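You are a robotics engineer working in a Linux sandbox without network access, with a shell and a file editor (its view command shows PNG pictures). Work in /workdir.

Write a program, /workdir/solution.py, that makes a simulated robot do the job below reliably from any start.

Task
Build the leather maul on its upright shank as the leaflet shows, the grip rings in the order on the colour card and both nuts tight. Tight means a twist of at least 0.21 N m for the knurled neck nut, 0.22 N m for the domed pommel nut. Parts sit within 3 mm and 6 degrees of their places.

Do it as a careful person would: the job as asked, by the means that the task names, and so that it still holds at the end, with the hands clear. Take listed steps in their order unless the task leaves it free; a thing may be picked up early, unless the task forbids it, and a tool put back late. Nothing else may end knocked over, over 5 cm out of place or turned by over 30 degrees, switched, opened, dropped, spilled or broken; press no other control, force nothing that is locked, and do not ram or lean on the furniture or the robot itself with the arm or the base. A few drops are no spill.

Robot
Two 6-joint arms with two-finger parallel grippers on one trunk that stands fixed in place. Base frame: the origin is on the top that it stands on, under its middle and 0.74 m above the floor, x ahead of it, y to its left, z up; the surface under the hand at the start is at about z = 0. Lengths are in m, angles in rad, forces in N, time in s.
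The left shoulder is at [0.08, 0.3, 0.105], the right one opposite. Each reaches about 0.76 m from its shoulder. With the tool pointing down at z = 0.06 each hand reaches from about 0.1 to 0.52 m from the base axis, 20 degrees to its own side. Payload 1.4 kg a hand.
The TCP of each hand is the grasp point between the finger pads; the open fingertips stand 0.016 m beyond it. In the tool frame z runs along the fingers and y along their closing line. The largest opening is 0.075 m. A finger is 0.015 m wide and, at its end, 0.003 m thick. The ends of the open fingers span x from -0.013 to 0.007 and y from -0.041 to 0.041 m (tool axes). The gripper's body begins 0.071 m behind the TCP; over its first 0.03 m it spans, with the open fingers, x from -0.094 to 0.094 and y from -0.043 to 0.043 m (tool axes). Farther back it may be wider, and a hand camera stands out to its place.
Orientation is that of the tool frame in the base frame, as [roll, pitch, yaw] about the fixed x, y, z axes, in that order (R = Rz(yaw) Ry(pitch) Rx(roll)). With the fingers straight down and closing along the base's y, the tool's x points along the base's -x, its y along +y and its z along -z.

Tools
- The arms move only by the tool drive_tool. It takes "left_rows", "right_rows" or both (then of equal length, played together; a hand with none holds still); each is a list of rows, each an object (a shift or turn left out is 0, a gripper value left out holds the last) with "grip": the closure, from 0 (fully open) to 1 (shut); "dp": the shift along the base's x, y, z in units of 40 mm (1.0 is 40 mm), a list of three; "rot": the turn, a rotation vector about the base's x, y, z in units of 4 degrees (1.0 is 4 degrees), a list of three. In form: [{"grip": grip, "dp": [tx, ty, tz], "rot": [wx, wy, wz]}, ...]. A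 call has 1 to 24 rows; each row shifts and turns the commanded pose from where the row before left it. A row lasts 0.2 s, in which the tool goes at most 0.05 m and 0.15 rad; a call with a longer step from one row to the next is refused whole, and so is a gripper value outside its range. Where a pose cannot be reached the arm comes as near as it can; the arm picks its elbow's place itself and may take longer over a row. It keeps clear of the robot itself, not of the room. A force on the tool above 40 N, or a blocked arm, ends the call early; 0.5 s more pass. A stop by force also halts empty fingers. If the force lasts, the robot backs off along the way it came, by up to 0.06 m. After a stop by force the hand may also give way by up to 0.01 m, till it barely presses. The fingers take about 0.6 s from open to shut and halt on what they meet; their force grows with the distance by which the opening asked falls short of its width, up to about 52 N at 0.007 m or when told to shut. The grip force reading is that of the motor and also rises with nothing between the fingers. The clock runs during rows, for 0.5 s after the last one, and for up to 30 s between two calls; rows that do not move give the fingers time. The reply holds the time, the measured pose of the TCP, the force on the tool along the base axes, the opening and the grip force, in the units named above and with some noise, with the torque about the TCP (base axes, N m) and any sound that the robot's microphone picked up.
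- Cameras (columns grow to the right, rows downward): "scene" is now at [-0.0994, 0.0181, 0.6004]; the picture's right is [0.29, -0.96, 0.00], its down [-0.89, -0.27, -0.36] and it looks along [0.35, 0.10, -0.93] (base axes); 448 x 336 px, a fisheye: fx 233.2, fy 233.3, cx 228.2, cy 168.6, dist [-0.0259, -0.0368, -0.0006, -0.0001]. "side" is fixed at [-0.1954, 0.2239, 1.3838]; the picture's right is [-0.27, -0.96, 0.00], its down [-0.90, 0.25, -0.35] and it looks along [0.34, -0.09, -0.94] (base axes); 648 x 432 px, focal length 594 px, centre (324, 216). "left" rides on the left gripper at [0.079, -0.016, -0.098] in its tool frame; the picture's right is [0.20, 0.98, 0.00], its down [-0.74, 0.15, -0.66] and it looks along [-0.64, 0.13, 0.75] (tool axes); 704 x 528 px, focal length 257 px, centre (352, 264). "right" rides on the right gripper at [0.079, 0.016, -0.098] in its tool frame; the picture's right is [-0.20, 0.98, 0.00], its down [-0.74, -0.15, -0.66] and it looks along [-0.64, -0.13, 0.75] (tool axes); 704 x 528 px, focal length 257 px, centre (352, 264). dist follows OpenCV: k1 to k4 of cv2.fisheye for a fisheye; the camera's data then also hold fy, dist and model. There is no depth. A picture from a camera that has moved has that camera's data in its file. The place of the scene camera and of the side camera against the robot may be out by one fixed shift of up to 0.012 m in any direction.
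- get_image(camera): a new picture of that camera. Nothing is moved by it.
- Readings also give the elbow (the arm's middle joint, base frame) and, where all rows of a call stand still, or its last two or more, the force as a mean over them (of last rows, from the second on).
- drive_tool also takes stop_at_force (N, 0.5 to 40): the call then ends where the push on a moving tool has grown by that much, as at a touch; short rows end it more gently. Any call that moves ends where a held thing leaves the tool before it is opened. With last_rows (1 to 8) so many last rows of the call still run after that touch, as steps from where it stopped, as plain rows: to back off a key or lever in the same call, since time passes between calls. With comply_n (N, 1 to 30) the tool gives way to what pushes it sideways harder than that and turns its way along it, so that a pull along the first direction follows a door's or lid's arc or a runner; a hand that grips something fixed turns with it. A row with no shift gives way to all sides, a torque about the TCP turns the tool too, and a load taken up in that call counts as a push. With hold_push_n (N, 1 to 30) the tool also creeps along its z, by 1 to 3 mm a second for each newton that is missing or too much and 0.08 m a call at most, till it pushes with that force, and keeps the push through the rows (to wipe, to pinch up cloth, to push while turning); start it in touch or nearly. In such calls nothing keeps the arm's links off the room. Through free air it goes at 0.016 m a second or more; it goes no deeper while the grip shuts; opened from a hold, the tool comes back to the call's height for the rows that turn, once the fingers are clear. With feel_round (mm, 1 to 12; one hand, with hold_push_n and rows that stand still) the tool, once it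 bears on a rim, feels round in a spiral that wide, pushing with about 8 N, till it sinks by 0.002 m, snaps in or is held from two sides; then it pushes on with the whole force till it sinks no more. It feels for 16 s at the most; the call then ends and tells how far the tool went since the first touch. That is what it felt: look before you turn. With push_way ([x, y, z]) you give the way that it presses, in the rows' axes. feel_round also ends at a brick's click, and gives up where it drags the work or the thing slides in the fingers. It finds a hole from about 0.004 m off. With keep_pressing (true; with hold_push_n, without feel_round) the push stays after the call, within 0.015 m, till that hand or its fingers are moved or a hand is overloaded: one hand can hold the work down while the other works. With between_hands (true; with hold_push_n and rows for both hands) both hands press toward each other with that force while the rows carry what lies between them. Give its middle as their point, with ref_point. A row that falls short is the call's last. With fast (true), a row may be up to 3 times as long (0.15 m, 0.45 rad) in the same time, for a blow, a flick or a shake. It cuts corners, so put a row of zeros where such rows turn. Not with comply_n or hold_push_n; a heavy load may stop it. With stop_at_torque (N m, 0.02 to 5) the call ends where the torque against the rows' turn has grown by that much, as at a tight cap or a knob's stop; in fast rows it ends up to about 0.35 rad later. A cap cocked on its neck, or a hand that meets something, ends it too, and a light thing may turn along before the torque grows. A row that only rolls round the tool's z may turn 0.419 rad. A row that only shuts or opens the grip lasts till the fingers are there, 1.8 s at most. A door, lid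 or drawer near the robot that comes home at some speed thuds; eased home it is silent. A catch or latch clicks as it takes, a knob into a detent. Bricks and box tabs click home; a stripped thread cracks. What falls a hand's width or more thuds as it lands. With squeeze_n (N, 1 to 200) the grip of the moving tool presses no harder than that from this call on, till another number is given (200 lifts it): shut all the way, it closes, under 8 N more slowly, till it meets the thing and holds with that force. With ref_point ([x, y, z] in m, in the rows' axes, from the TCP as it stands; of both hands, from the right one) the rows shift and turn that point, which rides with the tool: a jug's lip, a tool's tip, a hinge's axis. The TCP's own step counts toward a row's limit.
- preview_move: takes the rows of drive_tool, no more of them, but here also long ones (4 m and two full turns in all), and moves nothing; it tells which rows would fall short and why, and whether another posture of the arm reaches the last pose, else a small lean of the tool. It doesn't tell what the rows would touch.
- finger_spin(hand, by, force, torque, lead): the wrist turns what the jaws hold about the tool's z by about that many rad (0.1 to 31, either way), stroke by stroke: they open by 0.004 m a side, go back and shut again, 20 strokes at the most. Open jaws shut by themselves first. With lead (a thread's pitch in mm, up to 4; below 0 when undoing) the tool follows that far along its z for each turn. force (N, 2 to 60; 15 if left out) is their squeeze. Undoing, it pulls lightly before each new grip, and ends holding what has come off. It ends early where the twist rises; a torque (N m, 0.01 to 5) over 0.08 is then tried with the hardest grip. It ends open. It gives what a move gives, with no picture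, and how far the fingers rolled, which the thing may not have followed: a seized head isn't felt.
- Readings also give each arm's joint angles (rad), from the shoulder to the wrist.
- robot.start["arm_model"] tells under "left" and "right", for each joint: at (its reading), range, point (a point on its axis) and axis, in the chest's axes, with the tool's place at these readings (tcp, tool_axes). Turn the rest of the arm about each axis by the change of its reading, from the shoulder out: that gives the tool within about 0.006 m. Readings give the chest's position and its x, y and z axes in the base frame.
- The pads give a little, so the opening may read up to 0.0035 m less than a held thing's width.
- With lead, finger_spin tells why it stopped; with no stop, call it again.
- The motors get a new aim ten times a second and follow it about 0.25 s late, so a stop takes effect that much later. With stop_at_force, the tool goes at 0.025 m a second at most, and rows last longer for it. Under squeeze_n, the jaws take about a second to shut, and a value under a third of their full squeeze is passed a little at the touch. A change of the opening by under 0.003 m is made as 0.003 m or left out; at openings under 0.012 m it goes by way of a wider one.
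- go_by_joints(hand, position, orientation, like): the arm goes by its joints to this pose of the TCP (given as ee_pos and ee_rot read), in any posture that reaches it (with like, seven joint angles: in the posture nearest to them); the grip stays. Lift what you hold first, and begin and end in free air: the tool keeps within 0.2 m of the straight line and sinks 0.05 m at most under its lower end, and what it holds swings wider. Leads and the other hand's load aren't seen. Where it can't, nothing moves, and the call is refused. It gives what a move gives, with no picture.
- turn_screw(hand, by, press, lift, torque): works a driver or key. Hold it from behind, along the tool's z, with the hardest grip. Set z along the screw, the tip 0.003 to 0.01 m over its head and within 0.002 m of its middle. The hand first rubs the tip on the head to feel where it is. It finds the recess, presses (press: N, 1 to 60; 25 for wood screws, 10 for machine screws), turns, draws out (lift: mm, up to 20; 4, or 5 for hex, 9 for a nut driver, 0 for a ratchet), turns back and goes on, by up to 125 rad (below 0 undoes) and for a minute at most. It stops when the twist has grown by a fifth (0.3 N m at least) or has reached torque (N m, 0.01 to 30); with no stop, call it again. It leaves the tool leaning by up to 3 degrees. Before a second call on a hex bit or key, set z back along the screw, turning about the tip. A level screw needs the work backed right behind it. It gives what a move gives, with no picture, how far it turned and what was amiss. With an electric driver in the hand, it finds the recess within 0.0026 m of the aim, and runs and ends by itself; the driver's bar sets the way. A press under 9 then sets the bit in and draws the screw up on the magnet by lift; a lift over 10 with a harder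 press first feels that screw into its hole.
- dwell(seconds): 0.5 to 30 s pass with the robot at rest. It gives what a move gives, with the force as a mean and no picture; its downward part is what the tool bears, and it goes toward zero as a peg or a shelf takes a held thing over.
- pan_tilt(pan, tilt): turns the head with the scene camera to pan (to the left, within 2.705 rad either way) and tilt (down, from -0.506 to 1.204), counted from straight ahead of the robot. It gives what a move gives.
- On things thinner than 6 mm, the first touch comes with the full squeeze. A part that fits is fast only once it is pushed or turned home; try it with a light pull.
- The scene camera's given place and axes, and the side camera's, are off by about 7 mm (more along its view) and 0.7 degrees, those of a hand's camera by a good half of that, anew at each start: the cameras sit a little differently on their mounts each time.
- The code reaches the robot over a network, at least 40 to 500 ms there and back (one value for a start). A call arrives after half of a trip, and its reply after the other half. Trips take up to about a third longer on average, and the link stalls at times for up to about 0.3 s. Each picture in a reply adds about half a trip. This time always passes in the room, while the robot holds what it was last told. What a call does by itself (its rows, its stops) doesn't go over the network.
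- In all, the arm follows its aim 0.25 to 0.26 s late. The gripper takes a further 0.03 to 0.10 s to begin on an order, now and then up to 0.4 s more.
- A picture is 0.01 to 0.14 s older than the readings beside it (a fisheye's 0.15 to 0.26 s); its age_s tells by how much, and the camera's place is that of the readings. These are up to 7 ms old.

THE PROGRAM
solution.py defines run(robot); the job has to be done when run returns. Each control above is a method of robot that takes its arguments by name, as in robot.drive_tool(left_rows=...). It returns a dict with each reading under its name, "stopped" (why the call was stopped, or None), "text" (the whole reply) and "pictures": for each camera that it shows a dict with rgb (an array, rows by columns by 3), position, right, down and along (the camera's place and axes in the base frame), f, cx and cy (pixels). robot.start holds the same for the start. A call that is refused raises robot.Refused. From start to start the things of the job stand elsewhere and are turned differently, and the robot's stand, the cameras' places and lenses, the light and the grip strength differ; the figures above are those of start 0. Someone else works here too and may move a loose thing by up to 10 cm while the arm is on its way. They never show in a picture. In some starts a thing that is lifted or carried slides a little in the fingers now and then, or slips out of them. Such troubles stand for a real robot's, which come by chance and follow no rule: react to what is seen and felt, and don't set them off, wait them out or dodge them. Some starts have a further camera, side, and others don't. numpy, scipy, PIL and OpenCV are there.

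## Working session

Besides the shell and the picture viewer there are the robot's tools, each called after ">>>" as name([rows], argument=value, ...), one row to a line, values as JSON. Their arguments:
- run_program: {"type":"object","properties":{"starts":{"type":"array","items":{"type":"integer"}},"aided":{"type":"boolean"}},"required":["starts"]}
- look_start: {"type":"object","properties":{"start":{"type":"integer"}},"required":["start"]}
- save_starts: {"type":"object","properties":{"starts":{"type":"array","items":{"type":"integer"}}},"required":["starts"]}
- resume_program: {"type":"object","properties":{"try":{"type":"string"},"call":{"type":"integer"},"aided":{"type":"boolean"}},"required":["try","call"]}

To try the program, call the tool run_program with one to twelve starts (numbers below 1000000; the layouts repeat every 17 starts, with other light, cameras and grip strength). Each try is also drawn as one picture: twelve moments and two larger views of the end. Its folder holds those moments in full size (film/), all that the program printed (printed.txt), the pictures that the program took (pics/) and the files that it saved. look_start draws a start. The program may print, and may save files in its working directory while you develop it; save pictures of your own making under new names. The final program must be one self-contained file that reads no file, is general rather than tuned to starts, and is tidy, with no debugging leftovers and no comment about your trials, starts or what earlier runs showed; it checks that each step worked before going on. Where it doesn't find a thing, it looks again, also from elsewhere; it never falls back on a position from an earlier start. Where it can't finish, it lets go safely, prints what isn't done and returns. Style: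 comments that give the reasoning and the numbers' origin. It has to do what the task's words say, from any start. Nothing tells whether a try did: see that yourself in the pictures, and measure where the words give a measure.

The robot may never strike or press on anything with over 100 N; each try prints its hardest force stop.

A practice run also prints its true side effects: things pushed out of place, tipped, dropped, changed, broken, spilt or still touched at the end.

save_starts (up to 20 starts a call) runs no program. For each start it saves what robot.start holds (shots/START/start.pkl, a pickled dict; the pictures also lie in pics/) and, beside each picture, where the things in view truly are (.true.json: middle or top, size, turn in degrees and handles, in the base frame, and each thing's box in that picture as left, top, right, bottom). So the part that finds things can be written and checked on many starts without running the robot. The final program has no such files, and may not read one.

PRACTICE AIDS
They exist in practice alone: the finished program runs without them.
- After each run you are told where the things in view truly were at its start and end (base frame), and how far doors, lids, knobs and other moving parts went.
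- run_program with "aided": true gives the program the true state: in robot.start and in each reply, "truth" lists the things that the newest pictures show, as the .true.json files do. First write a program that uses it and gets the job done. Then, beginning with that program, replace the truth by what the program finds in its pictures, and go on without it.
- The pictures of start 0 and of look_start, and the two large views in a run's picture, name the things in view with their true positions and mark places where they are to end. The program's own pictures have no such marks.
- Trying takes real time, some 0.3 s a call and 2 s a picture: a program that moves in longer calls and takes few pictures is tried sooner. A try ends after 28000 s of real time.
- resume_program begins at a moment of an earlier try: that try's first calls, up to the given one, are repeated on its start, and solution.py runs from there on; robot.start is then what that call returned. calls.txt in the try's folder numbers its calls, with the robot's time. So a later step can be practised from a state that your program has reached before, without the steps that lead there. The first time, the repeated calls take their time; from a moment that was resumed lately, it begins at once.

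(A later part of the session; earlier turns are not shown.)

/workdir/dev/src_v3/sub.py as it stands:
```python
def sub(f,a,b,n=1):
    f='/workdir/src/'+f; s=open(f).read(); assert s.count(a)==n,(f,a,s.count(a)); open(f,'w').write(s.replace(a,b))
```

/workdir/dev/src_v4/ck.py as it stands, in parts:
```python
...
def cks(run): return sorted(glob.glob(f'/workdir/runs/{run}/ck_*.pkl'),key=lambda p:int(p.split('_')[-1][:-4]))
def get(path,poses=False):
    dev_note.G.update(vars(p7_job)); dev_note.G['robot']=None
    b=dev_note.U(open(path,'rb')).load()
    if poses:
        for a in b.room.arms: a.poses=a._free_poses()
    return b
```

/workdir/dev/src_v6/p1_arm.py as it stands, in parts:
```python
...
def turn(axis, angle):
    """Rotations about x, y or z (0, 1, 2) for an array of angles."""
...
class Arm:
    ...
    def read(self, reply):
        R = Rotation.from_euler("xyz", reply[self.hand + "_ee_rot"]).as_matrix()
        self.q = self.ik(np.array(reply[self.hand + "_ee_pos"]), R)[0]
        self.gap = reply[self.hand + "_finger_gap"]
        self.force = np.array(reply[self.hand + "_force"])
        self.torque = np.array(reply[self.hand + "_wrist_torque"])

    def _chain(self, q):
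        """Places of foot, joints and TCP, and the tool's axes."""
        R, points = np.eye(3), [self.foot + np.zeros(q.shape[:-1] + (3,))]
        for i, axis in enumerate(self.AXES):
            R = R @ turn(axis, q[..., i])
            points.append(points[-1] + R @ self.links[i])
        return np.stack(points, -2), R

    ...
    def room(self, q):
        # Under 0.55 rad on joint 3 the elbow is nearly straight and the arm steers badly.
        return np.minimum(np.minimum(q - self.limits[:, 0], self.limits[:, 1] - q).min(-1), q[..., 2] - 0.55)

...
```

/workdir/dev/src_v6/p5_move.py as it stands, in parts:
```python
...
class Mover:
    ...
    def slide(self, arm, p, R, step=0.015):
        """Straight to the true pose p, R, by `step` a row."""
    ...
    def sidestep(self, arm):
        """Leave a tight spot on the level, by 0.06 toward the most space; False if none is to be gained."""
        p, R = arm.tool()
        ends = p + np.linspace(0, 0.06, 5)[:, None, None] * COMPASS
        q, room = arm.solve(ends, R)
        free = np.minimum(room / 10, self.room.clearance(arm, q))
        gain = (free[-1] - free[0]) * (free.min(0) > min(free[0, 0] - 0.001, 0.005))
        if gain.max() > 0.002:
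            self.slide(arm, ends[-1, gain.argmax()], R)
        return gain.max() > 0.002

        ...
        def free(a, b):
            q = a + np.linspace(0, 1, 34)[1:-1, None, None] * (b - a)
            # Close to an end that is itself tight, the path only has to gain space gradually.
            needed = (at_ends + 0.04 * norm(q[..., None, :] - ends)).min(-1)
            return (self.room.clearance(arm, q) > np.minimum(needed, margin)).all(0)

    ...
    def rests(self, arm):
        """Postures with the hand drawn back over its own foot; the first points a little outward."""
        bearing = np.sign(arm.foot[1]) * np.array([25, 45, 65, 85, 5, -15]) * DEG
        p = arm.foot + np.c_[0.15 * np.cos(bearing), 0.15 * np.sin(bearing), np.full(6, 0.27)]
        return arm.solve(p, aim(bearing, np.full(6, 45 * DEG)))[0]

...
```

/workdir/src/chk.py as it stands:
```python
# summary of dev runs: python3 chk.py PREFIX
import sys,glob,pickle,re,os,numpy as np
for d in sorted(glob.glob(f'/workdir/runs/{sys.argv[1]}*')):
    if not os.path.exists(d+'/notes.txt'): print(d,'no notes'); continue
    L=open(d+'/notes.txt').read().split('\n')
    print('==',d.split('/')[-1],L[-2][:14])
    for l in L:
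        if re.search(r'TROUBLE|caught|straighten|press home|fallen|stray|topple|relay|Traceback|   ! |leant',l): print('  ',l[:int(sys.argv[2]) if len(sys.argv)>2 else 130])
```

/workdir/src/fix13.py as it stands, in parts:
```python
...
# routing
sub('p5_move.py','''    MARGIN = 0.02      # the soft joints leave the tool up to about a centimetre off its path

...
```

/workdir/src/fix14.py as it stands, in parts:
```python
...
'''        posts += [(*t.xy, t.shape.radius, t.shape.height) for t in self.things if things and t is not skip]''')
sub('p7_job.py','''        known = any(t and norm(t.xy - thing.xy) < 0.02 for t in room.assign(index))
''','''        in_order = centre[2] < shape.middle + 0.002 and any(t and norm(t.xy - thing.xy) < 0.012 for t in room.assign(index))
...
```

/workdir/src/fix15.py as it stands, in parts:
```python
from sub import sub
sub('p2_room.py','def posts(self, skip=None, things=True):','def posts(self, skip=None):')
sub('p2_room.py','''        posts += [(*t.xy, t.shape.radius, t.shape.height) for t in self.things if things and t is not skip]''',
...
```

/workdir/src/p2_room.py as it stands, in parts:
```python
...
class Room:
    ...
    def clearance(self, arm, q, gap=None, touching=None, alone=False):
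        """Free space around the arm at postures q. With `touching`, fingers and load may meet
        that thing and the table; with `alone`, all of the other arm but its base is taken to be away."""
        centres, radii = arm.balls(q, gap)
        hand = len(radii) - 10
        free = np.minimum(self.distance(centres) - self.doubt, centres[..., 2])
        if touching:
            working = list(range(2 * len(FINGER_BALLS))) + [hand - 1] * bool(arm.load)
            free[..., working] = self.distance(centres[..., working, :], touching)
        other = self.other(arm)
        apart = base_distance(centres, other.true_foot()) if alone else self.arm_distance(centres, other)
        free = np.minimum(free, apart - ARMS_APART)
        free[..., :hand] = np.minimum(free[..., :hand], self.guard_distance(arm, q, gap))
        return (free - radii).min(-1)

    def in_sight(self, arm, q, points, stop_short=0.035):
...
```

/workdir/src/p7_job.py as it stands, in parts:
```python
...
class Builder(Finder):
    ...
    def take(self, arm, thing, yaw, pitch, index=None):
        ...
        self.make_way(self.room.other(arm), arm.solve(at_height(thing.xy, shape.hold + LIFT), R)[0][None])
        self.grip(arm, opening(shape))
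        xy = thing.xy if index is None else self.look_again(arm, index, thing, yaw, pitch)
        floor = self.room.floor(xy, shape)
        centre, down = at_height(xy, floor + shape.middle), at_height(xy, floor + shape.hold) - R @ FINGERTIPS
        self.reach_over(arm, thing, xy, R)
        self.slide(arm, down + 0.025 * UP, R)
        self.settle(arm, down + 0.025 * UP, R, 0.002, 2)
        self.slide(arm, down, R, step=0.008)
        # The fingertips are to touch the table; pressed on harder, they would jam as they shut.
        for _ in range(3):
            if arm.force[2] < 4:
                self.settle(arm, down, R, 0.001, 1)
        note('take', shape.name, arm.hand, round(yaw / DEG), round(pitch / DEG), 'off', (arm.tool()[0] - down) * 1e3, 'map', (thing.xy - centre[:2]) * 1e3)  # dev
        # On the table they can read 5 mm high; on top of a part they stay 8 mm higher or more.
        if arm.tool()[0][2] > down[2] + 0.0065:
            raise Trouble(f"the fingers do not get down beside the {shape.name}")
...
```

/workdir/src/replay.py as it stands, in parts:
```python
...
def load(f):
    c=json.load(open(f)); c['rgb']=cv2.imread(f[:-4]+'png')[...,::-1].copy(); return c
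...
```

```bash
cd /workdir/src; cat p1_arm.py; cat calls.py
```

```text
import cv2
import numpy as np
from scipy.ndimage import maximum_filter
from scipy.optimize import linear_sum_assignment
from scipy.spatial.distance import cdist
from scipy.spatial.transform import Rotation

UP = np.array([0.0, 0.0, 1.0])
DEG = np.pi / 180
from dev_note import note, checkpoint, dump, dump_seat, true_state, true_nut  # dev


class Trouble(Exception):
    """A step that did not work; the text says which."""


# ---------------------------------------------------------------------------- geometry

def norm(v):
    return np.linalg.norm(v, axis=-1)


def unit(v):
    return v / np.maximum(norm(v), 1e-12)[..., None]


def rot(vector):
    return Rotation.from_rotvec(vector).as_matrix()


def rotvec(R):
    return Rotation.from_matrix(R).as_rotvec()


def turn(axis, angle):
    """Rotations about x, y or z (0, 1, 2) for an array of angles."""
    i, j = (axis + 1) % 3, (axis + 2) % 3
    R = np.zeros(np.shape(angle) + (3, 3))
    R[..., axis, axis] = 1
    R[..., i, i] = R[..., j, j] = np.cos(angle)
    R[..., j, i] = np.sin(angle)
    R[..., i, j] = -R[..., j, i]
    return R


def aim(yaw, pitch):
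    """Tool axes with the closing line level and the fingers `pitch` up from straight down,
    leaning toward the compass direction `yaw`."""
    return turn(2, yaw) @ turn(1, np.pi - pitch)


def at_height(xy, z):
    xy = np.asarray(xy)[..., :2]
    return np.concatenate([xy, np.zeros(xy.shape[:-1] + (1,)) + np.asarray(z)[..., None]], -1)


def grid(*axes):
    return np.stack(np.meshgrid(*axes, indexing="ij"), -1).reshape(-1, len(axes))


COMPASS = turn(2, np.arange(16) * np.pi / 8)[..., 0]      # level directions all round


def picture_pose(picture):
    axes = np.array([picture["right"], picture["down"], picture["along"]]).T
    return np.array(picture["position"], float), Rotation.from_matrix(axes).as_matrix()


# ---------------------------------------------------------------------------- one arm

# Balls that cover the gripper, as x, y, z, radius in tool axes: the data sheet's spans, and
# the fingers' taper as the hand's own camera shows it. A finger's y counts from its pad.
FINGER_BALLS = np.array([[-0.003, 0.002, 0.010, 0.009], [-0.005, 0.004, -0.006, 0.012],
                         [-0.012, 0.008, -0.028, 0.017], [-0.008, 0.013, -0.058, 0.019],
                         [-0.045, 0.013, -0.058, 0.024]])
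BODY_BALLS = np.array([[-0.019, 0.022, -0.092, 0.028], [-0.019, -0.022, -0.092, 0.028],
                       [-0.069, 0.022, -0.092, 0.028], [-0.069, -0.022, -0.092, 0.028],
                       [-0.078, 0.0, -0.084, 0.020], [-0.044, 0.0, -0.125, 0.036],
                       [-0.044, 0.0, -0.170, 0.055]])
FULL_GAP = 0.075
# Corners of the last 36 mm of a finger, from its outline in the hand's own pictures.
FINGER_END = np.array([[5.2, 0.5, 16], [5.2, 3.5, 16], [-7.4, 0.5, 16], [-7.4, 3.5, 16],
                       [-8.2, 0.5, -20], [6.1, 0.5, -20], [6.1, 8.6, -20]]) / 1000


class Arm:
    """Kinematics of one arm, as read and as it truly stands.

    Joint angles q always mean readings. The true pose differs from the read one by degrees
    and centimetres; `errors` describes that and is estimated from the arm's own pictures:
    6 joint offsets, sag per N m of joints 2 to 4, shift (3) and tilt (2) of the foot, and
    shift (3) and turn (3) of the camera on its mount. USUAL and SPREAD are the mean and the
    scatter that such fits give for this make of arm; its foot leans back by a degree.
    """

    USUAL = np.r_[np.zeros(6), 0.06 * DEG, np.zeros(6), -1 * DEG, np.zeros(6)]
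    SPREAD = np.r_[np.array([0.7, 1.2, 1.2, 3, 1.5, 3, 0.05, 0.15, 0.35]) * DEG, 0.015, 0.008, 0.006,
                   [0.45 * DEG] * 2, [0.004] * 3, [0.35 * DEG] * 3]
    AXES = (2, 1, 1, 1, 0, 2)

    def __init__(self, start, hand):
        self.hand = hand
        self.errors = self.USUAL
        self.load = None
        self.opened = FULL_GAP            # how wide the fingers were when they were last open
        self._measure(start["arm_model"][hand], np.array(start["chest position"]))
        self.read(start)
        p, R = self.fk(self.q)
        eye, eye_axes = picture_pose(start["pictures"][hand])
        self.eye, self.eye_axes = R.T @ (eye - p), R.T @ eye_axes
        self.poses = self._free_poses()

    def _measure(self, model, chest):
        """Link vectors, from the maker's model turned back to where the arm stands straight up."""
        used = [i for i, axis in enumerate(model["axis"]) if np.any(axis)]
        axes, points = unit(np.array(model["axis"])[used]), np.array(model["point"])[used] + chest
        tcp = np.array(model["tcp"]) + chest
        straight = np.array([0, 0, 0, 0, np.pi / 2, 0])
        for i in reversed(range(6)):
            R = rot(axes[i] * (straight[i] - model["at"][used[i]]))
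            tcp = points[i] + R @ (tcp - points[i])
            points[i + 1:] = points[i] + (points[i + 1:] - points[i]) @ R.T
            axes[i + 1:] = axes[i + 1:] @ R.T
        sign = np.sign(axes[range(6), self.AXES])
        self.limits = np.sort((np.array(model["range"])[used] - straight[:, None]) * sign[:, None])
        wrist = [points[5, 0], 0, points[4, 2]]
        nodes = np.array([points[0] * [1, 1, 0], *points[1:4], wrist, wrist, tcp])
        nodes[:, 1] = points[0, 1]
        self.foot, self.links = nodes[0], np.diff(nodes, axis=0)

    def _free_poses(self):
        """A fixed spread of postures above the table, to look from and to route through."""
        low = [0.10, -110 * DEG, 0.10, -70 * DEG, -15 * DEG, -20 * DEG]
        high = [0.45, 110 * DEG, 0.40, 70 * DEG, 65 * DEG, 20 * DEG]
        reach, bearing, z, yaw, pitch, roll = np.random.default_rng(0).uniform(low, high, (30000, 6)).T
        p = self.foot + np.c_[reach * np.cos(bearing), reach * np.sin(bearing), z]
        q = self.ik(p, aim(bearing + yaw, pitch) @ turn(2, roll))[0]
        return q[(self.room(q) > 0.12) & self.over_table(q)]

    def over_table(self, q):
        """Whether the hand is well inside the table's edges. Nothing is known of what stands beyond."""
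        p = self.fk(q)[0]
        return (abs(p[:, 1]) < 0.52) & (p[:, 0] > 0.08)

    def read(self, reply):
        R = Rotation.from_euler("xyz", reply[self.hand + "_ee_rot"]).as_matrix()
        self.q = self.ik(np.array(reply[self.hand + "_ee_pos"]), R)[0]
        self.gap = reply[self.hand + "_finger_gap"]
        self.force = np.array(reply[self.hand + "_force"])
        self.torque = np.array(reply[self.hand + "_wrist_torque"])

    def _chain(self, q):
        """Places of foot, joints and TCP, and the tool's axes."""
        R, points = np.eye(3), [self.foot + np.zeros(q.shape[:-1] + (3,))]
        for i, axis in enumerate(self.AXES):
            R = R @ turn(axis, q[..., i])
            points.append(points[-1] + R @ self.links[i])
        return np.stack(points, -2), R

    def fk(self, q):
        points, R = self._chain(q)
        return points[..., -1, :], R

    def ik(self, p, R):
        """Elbow-up joint angles, and the room (rad) left to the nearest limit."""
        wrist = p - R @ self.links[5] - self.foot
        q1 = np.arctan2(wrist[..., 1], wrist[..., 0])
        M = turn(2, -q1) @ R
        lean = np.arctan2(M[..., 0, 2], M[..., 2, 2]) % (2 * np.pi)
        q5 = -np.arcsin(np.clip(M[..., 1, 2], -1, 1))
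        q6 = np.arctan2(M[..., 1, 0], M[..., 1, 1])
        x = norm(wrist[..., :2]) - self.links[0, 0] - self.links[3, 2] * np.sin(lean)
        z = wrist[..., 2] - self.links[0, 2] - self.links[3, 2] * np.cos(lean)
        a, b = norm(self.links[1:3])
        bend = np.arccos(np.clip((x * x + z * z - a * a - b * b) / (2 * a * b), -1, 1))
        q2 = np.arctan2(x, z) - np.arctan2(b * np.sin(bend), a + b * np.cos(bend))
        q3 = bend - np.arctan2(self.links[2, 0], self.links[2, 2])
        q = np.stack([q1, q2, q3, lean - q2 - q3, q5, q6], -1)
        return q, self.room(q)

    def room(self, q):
        # Under 0.55 rad on joint 3 the elbow is nearly straight and the arm steers badly.
        return np.minimum(np.minimum(q - self.limits[:, 0], self.limits[:, 1] - q).min(-1), q[..., 2] - 0.55)

    def _bend(self, q, errors):
        """True joint angles less read ones. Weights (N m at full lever) are rough guesses for an
        arm of this size; the estimated sag makes up for them."""
        hand = 1.3 * np.sin(q[..., 1:4].sum(-1))
        forearm = 4.8 * np.sin(q[..., 1:3].sum(-1) + np.arctan2(self.links[2, 0], self.links[2, 2]))
        upper_arm = 8.0 * np.sin(q[..., 1])
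        bend = np.zeros(q.shape) + errors[:6]
        bend[..., 1:4] += errors[6:9] * np.stack([hand + forearm + upper_arm, hand + forearm, hand], -1)
        return bend

    def true_foot(self):
        return self.foot + self.errors[9:12]

    def skeleton(self, q, errors=None):
        errors = self.errors if errors is None else errors
        points, R = self._chain(q + self._bend(q, errors))
        tilt = rot([*errors[12:14], 0])
        return self.foot + errors[9:12] + (points - self.foot) @ tilt.T, tilt @ R

    def tool(self, q=None, errors=None):
        """Where the TCP truly is, and the tool's true axes."""
        points, R = self.skeleton(self.q if q is None else q, errors)
        return points[..., -1, :], R

    def camera(self, q=None, errors=None):
        errors = self.errors if errors is None else errors
        p, R = self.tool(q, errors)
        return p + R @ (self.eye + errors[14:17]), R @ rot(errors[17:20]) @ self.eye_axes

    def solve(self, p, R):
        """Readings at which the tool truly stands at p, R, and their room."""
        tilt = rot([*self.errors[12:14], 0])
        true, room = self.ik(self.foot + (p - self.foot - self.errors[9:12]) @ tilt, tilt.T @ R)
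        q = true - self._bend(true - self._bend(true, self.errors), self.errors)
        return q, np.minimum(room + 0.1, self.room(q))

    def frames(self, q, points):
        """Whether the camera at each posture has each point in the part of its picture that the
        fingers leave free, and the lines from the camera to the points."""
        eye, axes = self.camera(q)
        rays = points - eye[..., None, :]
        local = rays @ axes
        across, down = np.moveaxis(local[..., :2] / np.maximum(local[..., 2:], 1e-3), -1, 0)
        return (abs(across) < 1.2) & (down > -0.88) & (down < np.where(abs(across) > 0.7, 0, -0.3)), rays

    def finger(self, side):
        """Corners of a finger's end (side 1 or -1) in tool axes."""
        return (FINGER_END + [0, self.gap / 2, 0]) * [1, side, 1]

    def hand_balls(self, gap):
        """Fingers first, then body, camera and what is carried."""
        finger = FINGER_BALLS + [0, gap / 2, 0, 0]
        # The camera is a cube behind its lens, on a stalk from the wrist; the other hand's pictures show both.
        camera = self.eye - 0.014 * self.eye_axes[:, 2]
        stalk = np.linspace([-0.02, 0, -0.125, 0.012], [*camera, 0.012], 6)[1:-1]
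        balls = [finger, finger * [1, -1, 1, 1], BODY_BALLS, stalk, [[*camera, 0.023]]]
        if self.load:
            balls.append([[*self.load.centre, self.load.shape.bulk]])
        return np.concatenate(balls)

    def balls(self, q=None, gap=None, errors=None):
        """Centres and radii of balls that cover the hand and then, five each, forearm and upper arm."""
        points, R = self.skeleton(self.q if q is None else q, errors)
        hand = self.hand_balls(self.gap if gap is None else gap)
        along = np.linspace(1, 0.2, 5)[:, None]
        centres = [points[..., 6:, :] + hand[:, :3] @ np.swapaxes(R, -1, -2)]
        centres += [points[..., [i], :] * (1 - along) + points[..., [i + 1], :] * along for i in (2, 1)]
        return np.concatenate(centres, -2), np.r_[hand[:, 3], [0.045] * 10]
import sys,pickle,numpy as np
run,a,b=sys.argv[1],int(sys.argv[2]),int(sys.argv[3]); key=sys.argv[4] if len(sys.argv)>4 else 'zzz'
log=pickle.load(open(f'/workdir/runs/{run}/log.pkl','rb'))
for i in range(a,b+1):
    n,kw,r=log[i]; h='left' if 'left_rows' in kw else 'right'; rows=kw.get(h+'_rows') or []
    P=[(t['centre'],t['tilt']) for t in r.get('truth') or [] if key in t['name']]
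    if n=='drive_tool': print(i,h[0],len(rows),rows[0].get('grip',''),r[h+'_ee_pos'],r[h+'_ee_rot'],r[h+'_finger_gap'],r[h+'_force'],P[:2],(r['stopped'] or '')[:30])
    else: print(i,n,P[:2])
```

```bash
cd /workdir/src; export OMP_NUM_THREADS=1; python3 calls.py 051_start225 50 66 head | cut -c1-170; python3 calls.py 051_start229 42 56 head | cut -c1-170; grep -n "cannot reach" ../runs/051_start225/notes.txt | head -3;  grep -B6 -A3 "40 N" ../runs/051_start220/notes.txt | cut -c1-190 | head -24
```

```text
50 r 24  [0.2866, 0.0217, 0.2754] [2.978, 0.825, 3.011] 0.075 [-0.2, -3.5, -2.5] [([0.201, 0.102, 0.03], 0)] 
51 r 9  [0.2142, 0.1068, 0.2564] [2.899, 0.89, 3.054] 0.075 [0.2, 0.6, 0.5] [([0.201, 0.102, 0.03], 0)] 
52 get_image [([0.201, 0.102, 0.03], 0)]
53 r 24  [0.2549, -0.3338, 0.2891] [3.074, 0.756, 2.744] 0.075 [-0.7, 1.3, -1.3] [([0.201, 0.102, 0.03], 0)] 
54 r 10  [0.2052, -0.3632, 0.2745] [3.123, 0.812, 2.707] 0.075 [-0.3, 1.2, -2.3] [([0.201, 0.102, 0.03], 0)] 
55 l 1 0.039999999999999813 [0.124, 0.3724, 0.4149] [2.099, 0.681, 2.451] 0.0719 [0.6, 0.6, 0.2] [([0.201, 0.102, 0.03], 0)] 
56 l 1 0.039999999999999813 [0.124, 0.3724, 0.415] [2.099, 0.681, 2.451] 0.0719 [0.0, -0.1, -0.9] [([0.201, 0.102, 0.03], 0)] 
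57 l 1 0.039999999999999813 [0.1239, 0.3723, 0.4151] [2.098, 0.681, 2.451] 0.0719 [0.8, -0.4, -0.3] [([0.201, 0.102, 0.03], 0)] 
58 l 1 0.039999999999999813 [0.1239, 0.3723, 0.4151] [2.098, 0.681, 2.449] 0.0719 [-0.1, 0.5, -0.3] [([0.201, 0.102, 0.03], 0)] 
59 l 1 0.039999999999999813 [0.1238, 0.3723, 0.4152] [2.098, 0.681, 2.449] 0.0719 [-0.2, -0.7, 0.3] [([0.201, 0.102, 0.03], 0)] 
60 l 1 0.039999999999999813 [0.1238, 0.3722, 0.4152] [2.098, 0.681, 2.449] 0.0719 [0.9, -0.5, 0.0] [([0.201, 0.102, 0.03], 0)] 
61 l 1 0.039999999999999813 [0.1238, 0.3722, 0.4152] [2.098, 0.681, 2.449] 0.0719 [0.1, 0.2, -0.5] [([0.201, 0.102, 0.03], 0)] 
62 l 1 0.039999999999999813 [0.1237, 0.3722, 0.4152] [2.098, 0.681, 2.449] 0.0719 [0.7, -1.2, 0.5] [([0.201, 0.102, 0.03], 0)] 
63 l 1 0.039999999999999813 [0.1237, 0.3722, 0.4152] [2.098, 0.681, 2.449] 0.0719 [0.1, -0.1, 0.5] [([0.201, 0.102, 0.03], 0)] 
64 l 1 0.039999999999999813 [0.1237, 0.3722, 0.4152] [2.098, 0.681, 2.449] 0.0719 [-1.1, -0.1, 0.8] [([0.201, 0.102, 0.03], 0)] 
65 l 1 0.039999999999999813 [0.1237, 0.3721, 0.4152] [2.098, 0.681, 2.449] 0.0719 [0.0, -0.5, -0.4] [([0.201, 0.102, 0.03], 0)] 
66 l 1 0.039999999999999813 [0.1236, 0.3721, 0.4152] [2.098, 0.681, 2.449] 0.0719 [-0.3, 0.2, 0.3] [([0.201, 0.102, 0.03], 0)] 
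42 r 24  [0.0752, -0.2005, 0.4236] [-1.979, 0.061, 0.098] 0.075 [-1.5, -0.4, 1.1] [([0.347, 0.121, 0.03], 0)] 
43 l 23  [0.2988, 0.048, 0.185] [2.988, 0.972, 3.101] 0.075 [0.4, 0.9, 0.0] [([0.347, 0.121, 0.03], 0)] 
44 get_image [([0.347, 0.121, 0.03], 0)]
45 l 22  [0.2011, 0.3664, 0.2685] [-3.136, 0.747, -2.678] 0.075 [1.0, 0.1, -1.5] [([0.347, 0.121, 0.03], 0)] 
46 r 1 0.039999999999999813 [0.0756, -0.2005, 0.4238] [-1.979, 0.058, 0.097] 0.072 [0.0, 0.2, -0.2] [([0.347, 0.121, 0.03], 0)] 
47 l 1 0.0 [0.201, 0.3665, 0.2686] [-3.136, 0.747, -2.678] 0.075 [1.0, -0.6, 0.1] [([0.347, 0.121, 0.03], 0)] 
48 r 1 0.039999999999999813 [0.0756, -0.2005, 0.4238] [-1.979, 0.058, 0.097] 0.072 [0.8, 0.4, -1.1] [([0.347, 0.121, 0.03], 0)] 
49 l 1 0.0 [0.2009, 0.3665, 0.2688] [-3.136, 0.747, -2.678] 0.075 [0.4, 0.2, -0.4] [([0.347, 0.121, 0.03], 0)] 
50 r 1 0.039999999999999813 [0.0756, -0.2005, 0.4238] [-1.979, 0.058, 0.097] 0.072 [0.7, -0.3, -0.3] [([0.347, 0.121, 0.03], 0)] 
51 l 1 0.0 [0.2009, 0.3665, 0.269] [-3.136, 0.747, -2.678] 0.075 [0.0, 0.5, -0.3] [([0.347, 0.121, 0.03], 0)] 
52 r 1 0.039999999999999813 [0.0756, -0.2005, 0.4239] [-1.979, 0.058, 0.097] 0.072 [-0.3, 0.7, 0.1] [([0.347, 0.121, 0.03], 0)] 
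53 l 1 0.0 [0.2004, 0.3662, 0.2692] [-3.136, 0.749, -2.677] 0.075 [0.0, -0.3, -0.1] [([0.347, 0.121, 0.03], 0)] 
54 r 1 0.039999999999999813 [0.0756, -0.2005, 0.4239] [-1.979, 0.058, 0.097] 0.072 [-1.5, 0.6, 0.4] [([0.347, 0.121, 0.03], 0)] 
55 l 1 0.0 [0.2003, 0.3662, 0.2692] [-3.136, 0.749, -2.677] 0.075 [0.0, -0.2, -1.0] [([0.347, 0.121, 0.03], 0)] 
56 r 1 0.039999999999999813 [0.0756, -0.2005, 0.4239] [-1.979, 0.058, 0.097] 0.072 [0.4, 0.9, 0.7] [([0.347, 0.121, 0.03], 0)] 
26:[165s #56] TROUBLE the left arm cannot reach there
28:[176s #57] TROUBLE the left arm cannot reach there
30:[186s #58] TROUBLE the left arm cannot reach there
[1228s #764] let go 0
[1229s #765] checkpoint on
[1229s #766]    rise 1.0 0.671 this view 1.0 0.671
[1229s #766] checkpoint 13
[1229s #766] assigned [0.]
[1229s #766] plan 13 pommel nut [ 0.28 -0.5 ] 0.3 right
[1237s #771]    ! drive_tool stopped in row 4 (right hand): the force on the tool passed its limit at 40 N (the readings are from after the stop); the commanded pose is now the measured one
[1237s #771] TROUBLE the right arm was stopped (stopped in row 4 (right hand): the force on the tool passed its limit at 40 N (the readings are from after the stop); the commanded pose is no
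[1237s #771] checkpoint 13
[1251s #777] assigned [0.]
[1251s #777] plan 13 pommel nut [ 0.28 -0.5 ] 0.3 right
```

```bash
cd /workdir/src; export OMP_NUM_THREADS=1; cat ck.py; grep "!" ../runs/051_start225/notes.txt | cut -c1-220| head; python3 - <<'E'
import pickle,numpy as np
np.set_printoptions(precision=2,suppress=True,linewidth=200)
from ck import *
for run,h,a,z in (('051_start225','left',20,36),('051_start229','right',36,44)):
    log=pickle.load(open(f'/workdir/runs/{run}/log.pkl','rb'))
    b=get(cks(run)[0],poses=True); arm=b.room.arms[h=='right']; print(arm.limits.T)
    for i in range(a,z):
        n,kw,r=log[i]
        if h+'_rows' in kw:
            arm.read(r); print(i,len(kw[h+'_rows']),r[h+'_ee_pos'],np.array(r[h+'_joint angles']),arm.q,round(arm.room(arm.q),2),b.room.clearance(arm,arm.q).round(3))
E
```

```text
import sys,glob,pickle
import p7_job,dev_note
from p7_job import *
def cks(run): return sorted(glob.glob(f'/workdir/runs/{run}/ck_*.pkl'),key=lambda p:int(p.split('_')[-1][:-4]))
def get(path,poses=False):
    dev_note.G.update(vars(p7_job)); dev_note.G['robot']=None
    b=dev_note.U(open(path,'rb')).load()
    if poses:
        for a in b.room.arms: a.poses=a._free_poses()
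    return b
[73s #32]    ! drive_tool left hand out of reach, approached as far as the arm can: row 9 (row 9: joint 4 at its end (1 is at the shoulder); short by 0.007 m and 0.035 rad)
[[-3.02 -1.54  0.03 -1.54 -1.54 -2.06]
 [ 2.58  2.06  3.05  1.54  1.54  2.06]]
20 13 [0.3586, 0.2097, 0.3254] [ 0.16 -0.16  0.    1.3   1.24  1.22 -0.37] [-0.16 -0.16  1.3   1.24  0.35  0.37] 0.3 0.036
21 10 [0.4735, 0.2951, 0.1698] [-0.04  0.33  0.    1.28  1.13  1.3  -0.61] [0.04 0.33 1.28 1.13 0.27 0.61] 0.4 0.067
23 9 [0.3321, 0.4062, 0.1641] [-0.43 -0.19  0.    1.87  1.02  1.3  -0.67] [ 0.43 -0.19  1.87  1.02  0.27  0.67] 0.51 0.094
24 6 [0.2636, 0.3444, 0.1571] [-0.23 -0.56  0.    2.14  1.07  1.4  -0.63] [ 0.22 -0.56  2.14  1.07  0.17  0.63] 0.47 0.048
26 11 [0.2315, 0.2607, 0.3717] [ 0.37 -0.61  0.    1.39  1.38  1.66 -0.25] [-0.37 -0.61  1.38  1.38 -0.09  0.25] 0.16 0.017
27 20 [0.2875, -0.0445, 0.1307] [ 0.96  0.37  0.    1.37  1.07  1.35 -0.65] [-0.96  0.37  1.37  1.07  0.22  0.65] 0.46 -0.102
29 5 [0.2816, 0.0142, 0.1829] [ 0.94  0.1   0.    1.51  1.08  1.52 -0.42] [-0.94  0.1   1.51  1.08  0.05  0.43] 0.45 -0.067
30 24 [0.1668, 0.3455, 0.4502] [-0.3  -0.72  0.    1.15  1.42  1.5  -0.57] [-2.83 -0.29  1.23  3.5  -0.08 -2.57] -1.96 0.036
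31 1 [0.1668, 0.3451, 0.4501] [-0.3  -0.72  0.    1.15  1.42  1.5  -0.56] [-2.83 -0.29  1.23  3.5  -0.08 -2.58] -1.96 0.036
32 24 [0.1248, 0.3721, 0.4165] [-0.55 -0.79  0.    1.24  1.52  1.54 -0.82] [-2.59 -0.3   1.32  3.3  -0.03 -2.32] -1.76 -0.003
[[-2.58 -1.54  0.03 -1.54 -1.54 -2.06]
 [ 3.02  2.06  3.05  1.54  1.54  2.06]]
37 21 [0.2377, -0.4878, 0.1751] [-0.68 -0.09  0.    1.71  1.39  2.    1.06] [-0.68 -0.09  1.7   1.39  0.43  1.06] 0.15 0.105
39 24 [0.2758, -0.274, 0.3141] [ 0.13 -0.43  0.    1.47  1.37  1.56 -0.07] [ 0.13 -0.43  1.47  1.37 -0.01 -0.07] 0.16 0.098
40 24 [0.1015, -0.1844, 0.4702] [ 0.99 -0.77  0.    1.21  1.36  1.16 -1.2 ] [-2.16 -0.3   1.29  3.49  0.41  1.94] -1.95 0.04
41 1 [0.1015, -0.1846, 0.4701] [ 1.   -0.77  0.    1.21  1.36  1.17 -1.2 ] [-2.15 -0.3   1.29  3.49  0.41  1.94] -1.95 0.039
42 24 [0.0752, -0.2005, 0.4236] [ 1.4  -0.86  0.    1.33  1.53  1.3  -1.62] [-1.74 -0.32  1.41  3.2   0.27  1.52] -1.67 -0.009
```

```bash
cd /workdir/src; export OMP_NUM_THREADS=1; python3 calls.py 051_start220 764 784 pommel | cut -c1-190; sed -n '/#771/,/#800/p' ../runs/051_start220/notes.txt | cut -c1-170 | head -12; python3 - <<'E'
import pickle,glob,numpy as np
np.set_printoptions(precision=3,suppress=True,linewidth=200)
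from ck import *
b=get(cks('051_start220')[0],poses=True)
arm=b.room.arms[0]; print(arm.links)
def rad(arm,q):
    P,R=arm._chain(q); return ((P[...,5,:]-arm.foot)*np.stack([np.cos(q[...,0]),np.sin(q[...,0]),0*q[...,0]],-1)).sum(-1)
print('rests',rad(arm,b.rests(arm)),'poses',np.percentile(rad(arm,arm.poses),[0,1,5,25,50]))
for d in sorted(glob.glob('/workdir/runs/05[01]*')):
    log=pickle.load(open(d+'/log.pkl','rb')); out=[]
    for a,h in zip(b.room.arms,('left','right')):
        J=np.array([r[h+'_joint angles'] for n,kw,r in log if h+'_joint angles' in r])[:,[0,1,3,4,5,6]]
        out.append(np.percentile(rad(a,J),[0,1,5]))
    print(d[-3:],*out)
E
```

```text
764 l 1 0.0 [0.2818, -0.126, 0.215] [-3.112, 0.701, 2.082] 0.075 [-0.9, -0.6, -0.3] [([0.27, -0.505, 0.011], 0)] 
765 l 6  [0.2503, -0.0628, 0.218] [-3.112, 0.695, 2.082] 0.075 [0.7, -0.8, 1.0] [([0.27, -0.505, 0.011], 0)] 
766 get_image [([0.27, -0.505, 0.011], 0)]
767 r 1 0.30666666666666664 [0.1943, -0.28, 0.2609] [2.854, 0.909, 2.939] 0.052 [-0.3, -0.4, 0.8] [([0.27, -0.505, 0.011], 0)] 
768 r 14  [0.2667, -0.4872, 0.0687] [-3.069, 0.623, 2.51] 0.052 [-0.7, 1.0, -0.8] [([0.27, -0.505, 0.011], 0)] 
769 get_image [([0.27, -0.505, 0.011], 0)]
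770 r 4  [0.2638, -0.4891, 0.0284] [-3.067, 0.621, 2.503] 0.052 [-0.1, -0.3, 0.0] [([0.27, -0.505, 0.011], 0)] 
771 r 4  [0.2623, -0.4883, 0.0078] [-3.053, 0.623, 2.508] 0.052 [0.7, 0.1, 0.0] [([0.27, -0.505, 0.011], 0)] stopped in row 4 (right hand):
772 l 1 0.0 [0.2505, -0.0627, 0.2178] [-3.112, 0.693, 2.082] 0.075 [-0.7, -0.5, 0.3] [([0.27, -0.505, 0.011], 0)] 
773 l 24  [0.2023, 0.3614, 0.2694] [3.124, 0.752, -2.749] 0.075 [-0.2, -1.7, -1.4] [([0.27, -0.505, 0.011], 0)] 
774 l 4  [0.1935, 0.365, 0.2685] [3.119, 0.758, -2.714] 0.075 [0.8, -0.4, 0.2] [([0.27, -0.505, 0.011], 0)] 
775 r 1 0.30666666666666664 [0.2623, -0.4883, 0.0078] [-3.052, 0.623, 2.506] 0.052 [-0.3, 0.6, 0.5] [([0.27, -0.505, 0.011], 0)] 
776 r 7  [0.2623, -0.487, 0.066] [-3.054, 0.618, 2.505] 0.052 [0.0, -1.0, -0.9] [([0.27, -0.505, 0.011], 0)] 
777 r 12  [0.1916, -0.3624, 0.2598] [-3.042, 0.704, 2.822] 0.052 [0.4, 0.5, -0.6] [([0.27, -0.505, 0.011], 0)] 
778 r 1 0.30666666666666664 [0.1916, -0.3625, 0.2598] [-3.042, 0.704, 2.822] 0.052 [0.5, -0.1, -0.9] [([0.27, -0.505, 0.011], 0)] 
779 r 12  [0.266, -0.485, 0.0704] [-3.024, 0.63, 2.18] 0.052 [0.7, 0.5, 0.0] [([0.27, -0.505, 0.011], 0)] 
780 get_image [([0.27, -0.505, 0.011], 0)]
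781 r 4  [0.2631, -0.4859, 0.0298] [-3.014, 0.632, 2.168] 0.052 [-0.2, -0.5, 0.4] [([0.27, -0.505, 0.011], 0)] 
782 r 4  [0.2642, -0.487, 0.0088] [-3.016, 0.634, 2.166] 0.0518 [-3.0, 2.9, 6.7] [([0.27, -0.505, 0.011], 0)] 
783 r 1 1.0 [0.2652, -0.4877, 0.0085] [-3.025, 0.641, 2.163] 0.0354 [-0.2, 1.2, 3.4] [([0.269, -0.505, 0.011], 0)] 
784 r 4  [0.2595, -0.4836, 0.038] [-3.006, 0.602, 2.175] 0.0354 [0.9, -0.6, -2.1] [([0.263, -0.501, 0.039], 2)] 
[1237s #771]    ! drive_tool stopped in row 4 (right hand): the force on the tool passed its limit at 40 N (the readings are from after the stop); the commanded pose is n
[1237s #771] TROUBLE the right arm was stopped (stopped in row 4 (right hand): the force on the tool passed its limit at 40 N (the readings are from after the stop); the 
[1237s #771] checkpoint 13
[1251s #777] assigned [0.]
[1251s #777] plan 13 pommel nut [ 0.28 -0.5 ] 0.3 right
[1258s #782] take pommel nut right -64 40 off [ 0.03 -1.49  3.07] map [ 0.2  -0.13]
[1260s #784] gap 35.4
[1260s #784] carry [15, 14, 5] 0.015
[1278s #792]       rod clarity 0.251
[1278s #792]    rod right 2.0 range 0.134
[1278s #793]       rod clarity 0.434
[1278s #793]    part [-1.5  0. ] -3.0 0.893
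[[ 0.02  0.    0.1 ]
 [ 0.    0.    0.26]
 [-0.06  0.    0.24]
 [-0.    0.    0.07]
 [ 0.    0.    0.  ]
 [ 0.04  0.    0.17]]
rests [0.07 0.07 0.07 0.07 0.07 0.07] poses [0.   0.04 0.08 0.16 0.23]
210 [0.06 0.06 0.07] [0.06 0.06 0.06]
211 [0.06 0.06 0.06] [0.07 0.07 0.07]
212 [0.06 0.06 0.06] [0.02 0.06 0.07]
213 [0.06 0.06 0.07] [0.03 0.06 0.06]
214 [0.07 0.07 0.07] [0.06 0.06 0.06]
215 [0.07 0.08 0.08] [0.07 0.07 0.07]
219 [0.06 0.06 0.07] [0.06 0.06 0.06]
220 [0.06 0.06 0.06] [0.03 0.03 0.03]
221 [0.04 0.07 0.07] [0.07 0.07 0.07]
222 [0.04 0.06 0.07] [0.06 0.06 0.06]
223 [0.07 0.07 0.08] [0.07 0.07 0.07]
224 [0.05 0.05 0.05] [0.07 0.07 0.07]
225 [-0.05 -0.05 -0.05] [0.07 0.07 0.07]
226 [0.06 0.06 0.06] [0.06 0.06 0.06]
227 [0.06 0.06 0.07] [0.05 0.05 0.06]
228 [0.06 0.06 0.07] [0.07 0.07 0.08]
229 [0.07 0.07 0.07] [-0.06 -0.06 -0.06]
230 [0.06 0.06 0.06] [0.06 0.06 0.06]
```

```bash
cd /workdir/src; export OMP_NUM_THREADS=1; python3 - <<'E'
from sub import sub
sub('p1_arm.py','''    def _bend(self, q, errors):''','''    def outreach(self, q):
        """How far the wrist is in front of the first joint's axis, behind which `ik` does not hold."""
        return sum(turn(1, q[..., 1:i + 1].sum(-1))[..., 0, :] @ self.links[i] for i in range(4))

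    def _bend(self, q, errors):''')
sub('p2_room.py','''        return (free - radii).min(-1)
''','''        return np.minimum((free - radii).min(-1), arm.outreach(q))
''')
sub('p5_move.py','''(free.min(0) > min(free[0, 0] - 0.001, 0.005))''','''(free.min(0) > min(free[0, 0] - 0.001, 0.005)) * (room[-1] > 0)''')
sub('p7_job.py','''self.slide(arm, down, R, step=0.008)''','''self.slide(arm, down, R, step=0.006)''')
E
python3 - <<'E'
from ck import *
b=get(cks('051_start220')[0],poses=True); arm=b.room.arms[0]
print(arm.outreach(b.rests(arm)), arm.outreach(np.array([.3,-.72,1.15,1.42,0,0])))
E
python3 chk.py 051_start22 150 | grep -v "cannot reach" | head -90
```

```text
[0.07 0.07 0.07 0.07 0.07 0.07] -0.03533318827947901
== 051_start220 [1588s #980]  
   [167s #87] caught [ 2.36  0.7  73.93] 11.48 [-2.2 -1.5  4.7]
   [201s #105] straighten 7.4
   [212s #109] straighten 7.4
   [222s #113] straighten 7.4
   [757s #457] TROUBLE the shank does not show upright in its place
   [796s #477] straighten 7.4
   [807s #481] straighten 7.4
   [818s #485] straighten 7.4
   [965s #583] relay [ 0.16 -0.37] [ 0.22 -0.34] [-74.77 -10.   -21.1  -10.  ]
   [1237s #771]    ! drive_tool stopped in row 4 (right hand): the force on the tool passed its limit at 40 N (the readings are from after the stop); the
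   [1237s #771] TROUBLE the right arm was stopped (stopped in row 4 (right hand): the force on the tool passed its limit at 40 N (the readings are from a
== 051_start221 [1755s #871]  
   [257s #123] TROUBLE the neck nut is out of reach
   [269s #127] topple right [ 0.26 -0.22  0.01] [0. 0. 1.] [ 0.27 -0.25  0.  ] [ 0.25 -0.21  0.  ]
   [314s #146] TROUBLE the neck nut is no longer where it was
   [354s #162] fallen 5 0.156 [ 0.23 -0.12  0.02] [0. 0. 1.]
   [832s #399] TROUBLE the ring is no longer where it was
   [1288s #643] relay [ 0.12 -0.28] [ 0.18 -0.24] [-20.23 -35.   -36.38 -35.  ]
== 051_start222 [1509s #813]  
   [206s #112] TROUBLE the fingers did not close on the wide washer
== 051_start223 [1470s #929]  
   [576s #347] relay [ 0.38 -0.04] [0.4  0.12] [ -4.41  10.   -27.91  10.  ]
   [686s #417]    ! drive_tool heard: thud stopped in row 5 (left hand): the held thing left the tool; the commanded pose is now the measured one
   [686s #417] TROUBLE the left arm was stopped (stopped in row 5 (left hand): the held thing left the tool; the commanded pose is now the measured one)
   [848s #533] TROUBLE the fingers did not close on the ring
   [959s #605] relay [0.11 0.24] [0.18 0.22] [  0.83 -35.   -96.73 -35.  ]
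   [977s #617]    ! drive_tool stopped in row 5 (left hand): the held thing left the tool; the commanded pose is now the measured one
   [977s #617] TROUBLE the left arm was stopped (stopped in row 5 (left hand): the held thing left the tool; the commanded pose is now the measured one)
   [992s #624] relay [0.12 0.24] [0.18 0.24] [-18.11 -28.   -68.6  -28.  ]
== 051_start224 [1548s #868]  
   [809s #437]    ! drive_tool stopped in row 5 (left hand): the held thing left the tool; the commanded pose is now the measured one
   [809s #437] TROUBLE the left arm was stopped (stopped in row 5 (left hand): the held thing left the tool; the commanded pose is now the measured one)
== 051_start225 [328s #72] STO
   [73s #32]    ! drive_tool left hand out of reach, approached as far as the arm can: row 9 (row 9: joint 4 at its end (1 is at the shoulder); short by 
   [159s #55] TROUBLE the head is no longer where it was
== 051_start226 [1532s #886]  
== 051_start227 [1762s #880]  
   [794s #388] TROUBLE the fingers did not close on the ring
   [1362s #691] TROUBLE the pommel nut is no longer where it was
== 051_start228 [1440s #887]  
   [162s #93] caught [ 2.8  -2.69 77.14] 11.395 [-1.8  1.6  4.4]
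   [193s #113] straighten 7.5
   [206s #118] straighten 7.5
   [217s #122] straighten 7.5
   [732s #442] TROUBLE the ring is no longer where it was
== 051_start229 [309s #80] STO
   [97s #42]    ! drive_tool right hand out of reach, approached as far as the arm can: row 19 (row 19: joint 4 at its end (1 is at the shoulder); short 
   [126s #46] TROUBLE the head is no longer where it was
```

```bash
cd /workdir/src; export OMP_NUM_THREADS=1; sed -n '/#100\]/,/#114\]/p' ../runs/051_start222/notes.txt | cut -c1-170 | head; python3 calls.py 051_start222 104 114 wide | cut -c1-190; python3 calls.py 051_start227 380 390 zzz | cut -c1-190; grep -B4 "did not close" ../runs/051_start227/notes.txt ../runs/051_start223/notes.txt ../runs/051_start230/notes.txt -h| cut -c1-170
```

```text
[182s #100]    rise -3.0 0.389 this view -3.0 0.389
[182s #100] checkpoint 1
[182s #100] assigned [1. 2. 3. 0. 2. 5. 2. 3. 1. 0. 8. 2. 1.]
[182s #100] plan 1 wide washer [ 0.23 -0.1 ] 0.985 left
[203s #111] take wide washer left -68 30 off [ 0.39  0.13 -0.32] map [-1.68  0.83]
[206s #112] TROUBLE the fingers did not close on the wide washer
[206s #112] checkpoint 1
[223s #118] assign [25.  2.  3.  0.  2.  5.  2.  3.  2.  0.  8.  2.  1.]
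[227s #120] scan right 13
[227s #120] assigned [3. 2. 3. 0. 2. 5. 1. 4. 1. 0. 7. 2. 1.]
104 l 12  [0.2095, -0.1041, 0.0912] [-3.094, 0.578, 2.018] 0.0626 [-1.1, 2.3, -0.1] [([0.224, -0.103, 0.004], 0)] 
105 get_image [([0.224, -0.103, 0.004], 0)]
106 l 4  [0.2143, -0.1108, 0.0569] [-3.075, 0.59, 2.032] 0.0626 [0.7, -0.4, -0.1] [([0.224, -0.103, 0.004], 0)] 
107 l 2  [0.2125, -0.1062, 0.051] [-3.077, 0.576, 2.032] 0.0626 [-0.5, 0.0, -1.1] [([0.224, -0.103, 0.004], 0)] 
108 l 2  [0.213, -0.107, 0.0534] [-3.079, 0.579, 2.03] 0.0626 [0.3, -0.4, -1.0] [([0.224, -0.103, 0.004], 0)] 
109 l 4  [0.2133, -0.1073, 0.0368] [-3.077, 0.599, 2.03] 0.0626 [0.4, -0.2, 0.1] [([0.237, -0.181, 0.004], 0)] 
110 l 2  [0.2133, -0.1062, 0.0295] [-3.077, 0.583, 2.028] 0.0626 [-1.3, 1.7, 2.5] [([0.237, -0.181, 0.004], 0)] 
111 l 2  [0.2132, -0.1072, 0.0298] [-3.077, 0.581, 2.028] 0.0626 [0.2, 0.8, -0.1] [([0.237, -0.181, 0.004], 0)] 
112 l 1 1.0 [0.2134, -0.1087, 0.0294] [-3.079, 0.583, 2.024] 0.0 [-0.2, 1.7, -0.2] [([0.237, -0.181, 0.004], 0)] 
113 l 1 0.17333333333333334 [0.2177, -0.1074, 0.0304] [-3.096, 0.585, 2.025] 0.0615 [0.8, 0.8, 0.2] [([0.237, -0.181, 0.004], 0)] 
114 l 7  [0.2113, -0.1076, 0.0825] [-3.075, 0.566, 2.021] 0.0615 [0.1, -0.3, 0.0] [([0.237, -0.181, 0.004], 0)] 
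380 l 17  [0.3139, -0.172, 0.0918] [-3.098, 0.586, 2.061] 0.0469 [-0.1, 1.0, -0.3] [] 
381 get_image []
382 l 4  [0.3217, -0.1756, 0.0515] [-3.096, 0.581, 2.072] 0.0469 [-0.8, 1.0, 0.5] [] 
383 l 2  [0.3214, -0.1746, 0.0501] [-3.094, 0.576, 2.072] 0.0469 [-1.2, 2.3, -1.5] [] 
384 l 5  [0.3213, -0.1726, 0.0275] [-3.098, 0.574, 2.066] 0.0469 [-0.1, -0.8, 0.6] [] 
385 l 2  [0.3204, -0.1735, 0.0269] [-3.1, 0.574, 2.065] 0.0469 [-0.6, 3.1, 1.8] [] 
386 l 2  [0.3204, -0.1737, 0.0266] [-3.098, 0.573, 2.067] 0.0469 [-2.3, 3.8, 2.0] [] 
387 l 2  [0.32, -0.1744, 0.0273] [-3.098, 0.574, 2.068] 0.0469 [0.7, -0.3, 4.9] [] 
388 l 1 1.0 [0.3223, -0.178, 0.0272] [-3.098, 0.592, 2.071] 0.0 [-0.1, 0.2, 3.3] [] 
389 l 1 0.36 [0.316, -0.1825, 0.0278] [-3.068, 0.597, 2.073] 0.0476 [-1.6, 1.5, 1.4] [] 
390 l 7  [0.3244, -0.1722, 0.0708] [-3.112, 0.562, 2.073] 0.0476 [0.4, -0.4, 0.4] [] 
[767s #376] checkpoint 4
[767s #376] assigned [ 1.  1.  1.  9. 10.  4.  1.  9.  1.  3.]
[767s #376] plan 4 ring [ 0.33 -0.17] 1.0 left
[792s #387] take ring left -61 30 off [-0.14  0.35  2.2 ] map [-0.3  -0.32]
[794s #388] TROUBLE the fingers did not close on the ring
--
[825s #520] checkpoint 8
[825s #520] assigned [2. 1. 1. 3. 3. 0.]
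[825s #520] plan 8 ring [ 0.29 -0.21] 1.0 left
[845s #532] take ring left -66 30 off [-0.45 -1.66  1.64] map [1.09 0.07]
[848s #533] TROUBLE the fingers did not close on the ring
--
[1073s #658] checkpoint 11
[1073s #658] assigned [2. 1. 0.]
[1073s #658] plan 11 ring [0.24 0.17] 0.92 right
[1093s #668] take ring right 69 35 off [ 0.2  -0.56  1.72] map [ 0.37 -0.24]
[1095s #669] TROUBLE the fingers did not close on the ring
```

```bash
cd /workdir/src; export OMP_NUM_THREADS=1; cat moved.py; for r in 222 223 227 230 221 228; do echo $r; python3 moved.py 051_start$r | head -6 | cut -c1-170; done
```

```text
import sys,pickle,numpy as np
for run in sys.argv[1:]:
    log=pickle.load(open(f'/workdir/runs/{run}/log.pkl','rb')); seen=[]; print(run)
    for i,(n,kw,r) in enumerate(log):
        for t in r.get('truth') or []:
            c=np.array(t['centre'])
            if c[2]<t['size'][2]/2+.002 and not any(np.linalg.norm(c-s)<.012 for s in seen):
                seen.append(c)
                if i>55: print('  ',i,t['name'],c,t['tilt'])
222
051_start222
   109 wide brass washer [ 0.237 -0.181  0.004] 0
223
051_start223
   363 leather grip ring [0.42  0.12  0.005] 0
   417 leather grip ring [ 0.293 -0.094  0.005] 0
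   526 leather grip ring [ 0.233 -0.17   0.005] 0
   639 leather grip ring [0.198 0.24  0.005] 0
227
051_start227
   382 leather grip ring [ 0.299 -0.103  0.005] 0
230
051_start230
   107 wide brass washer [0.283 0.196 0.004] 0
   585 leather grip ring [0.373 0.155 0.005] 1
   664 leather grip ring [0.192 0.131 0.005] 0
221
051_start221
   131 knurled neck nut [ 0.261 -0.174  0.007] 0
   658 small brass washer [ 0.194 -0.23   0.004] 0
228
051_start228
   437 leather grip ring [ 0.433 -0.285  0.005] 0
   439 leather grip ring [ 0.445 -0.293  0.005] 0
```

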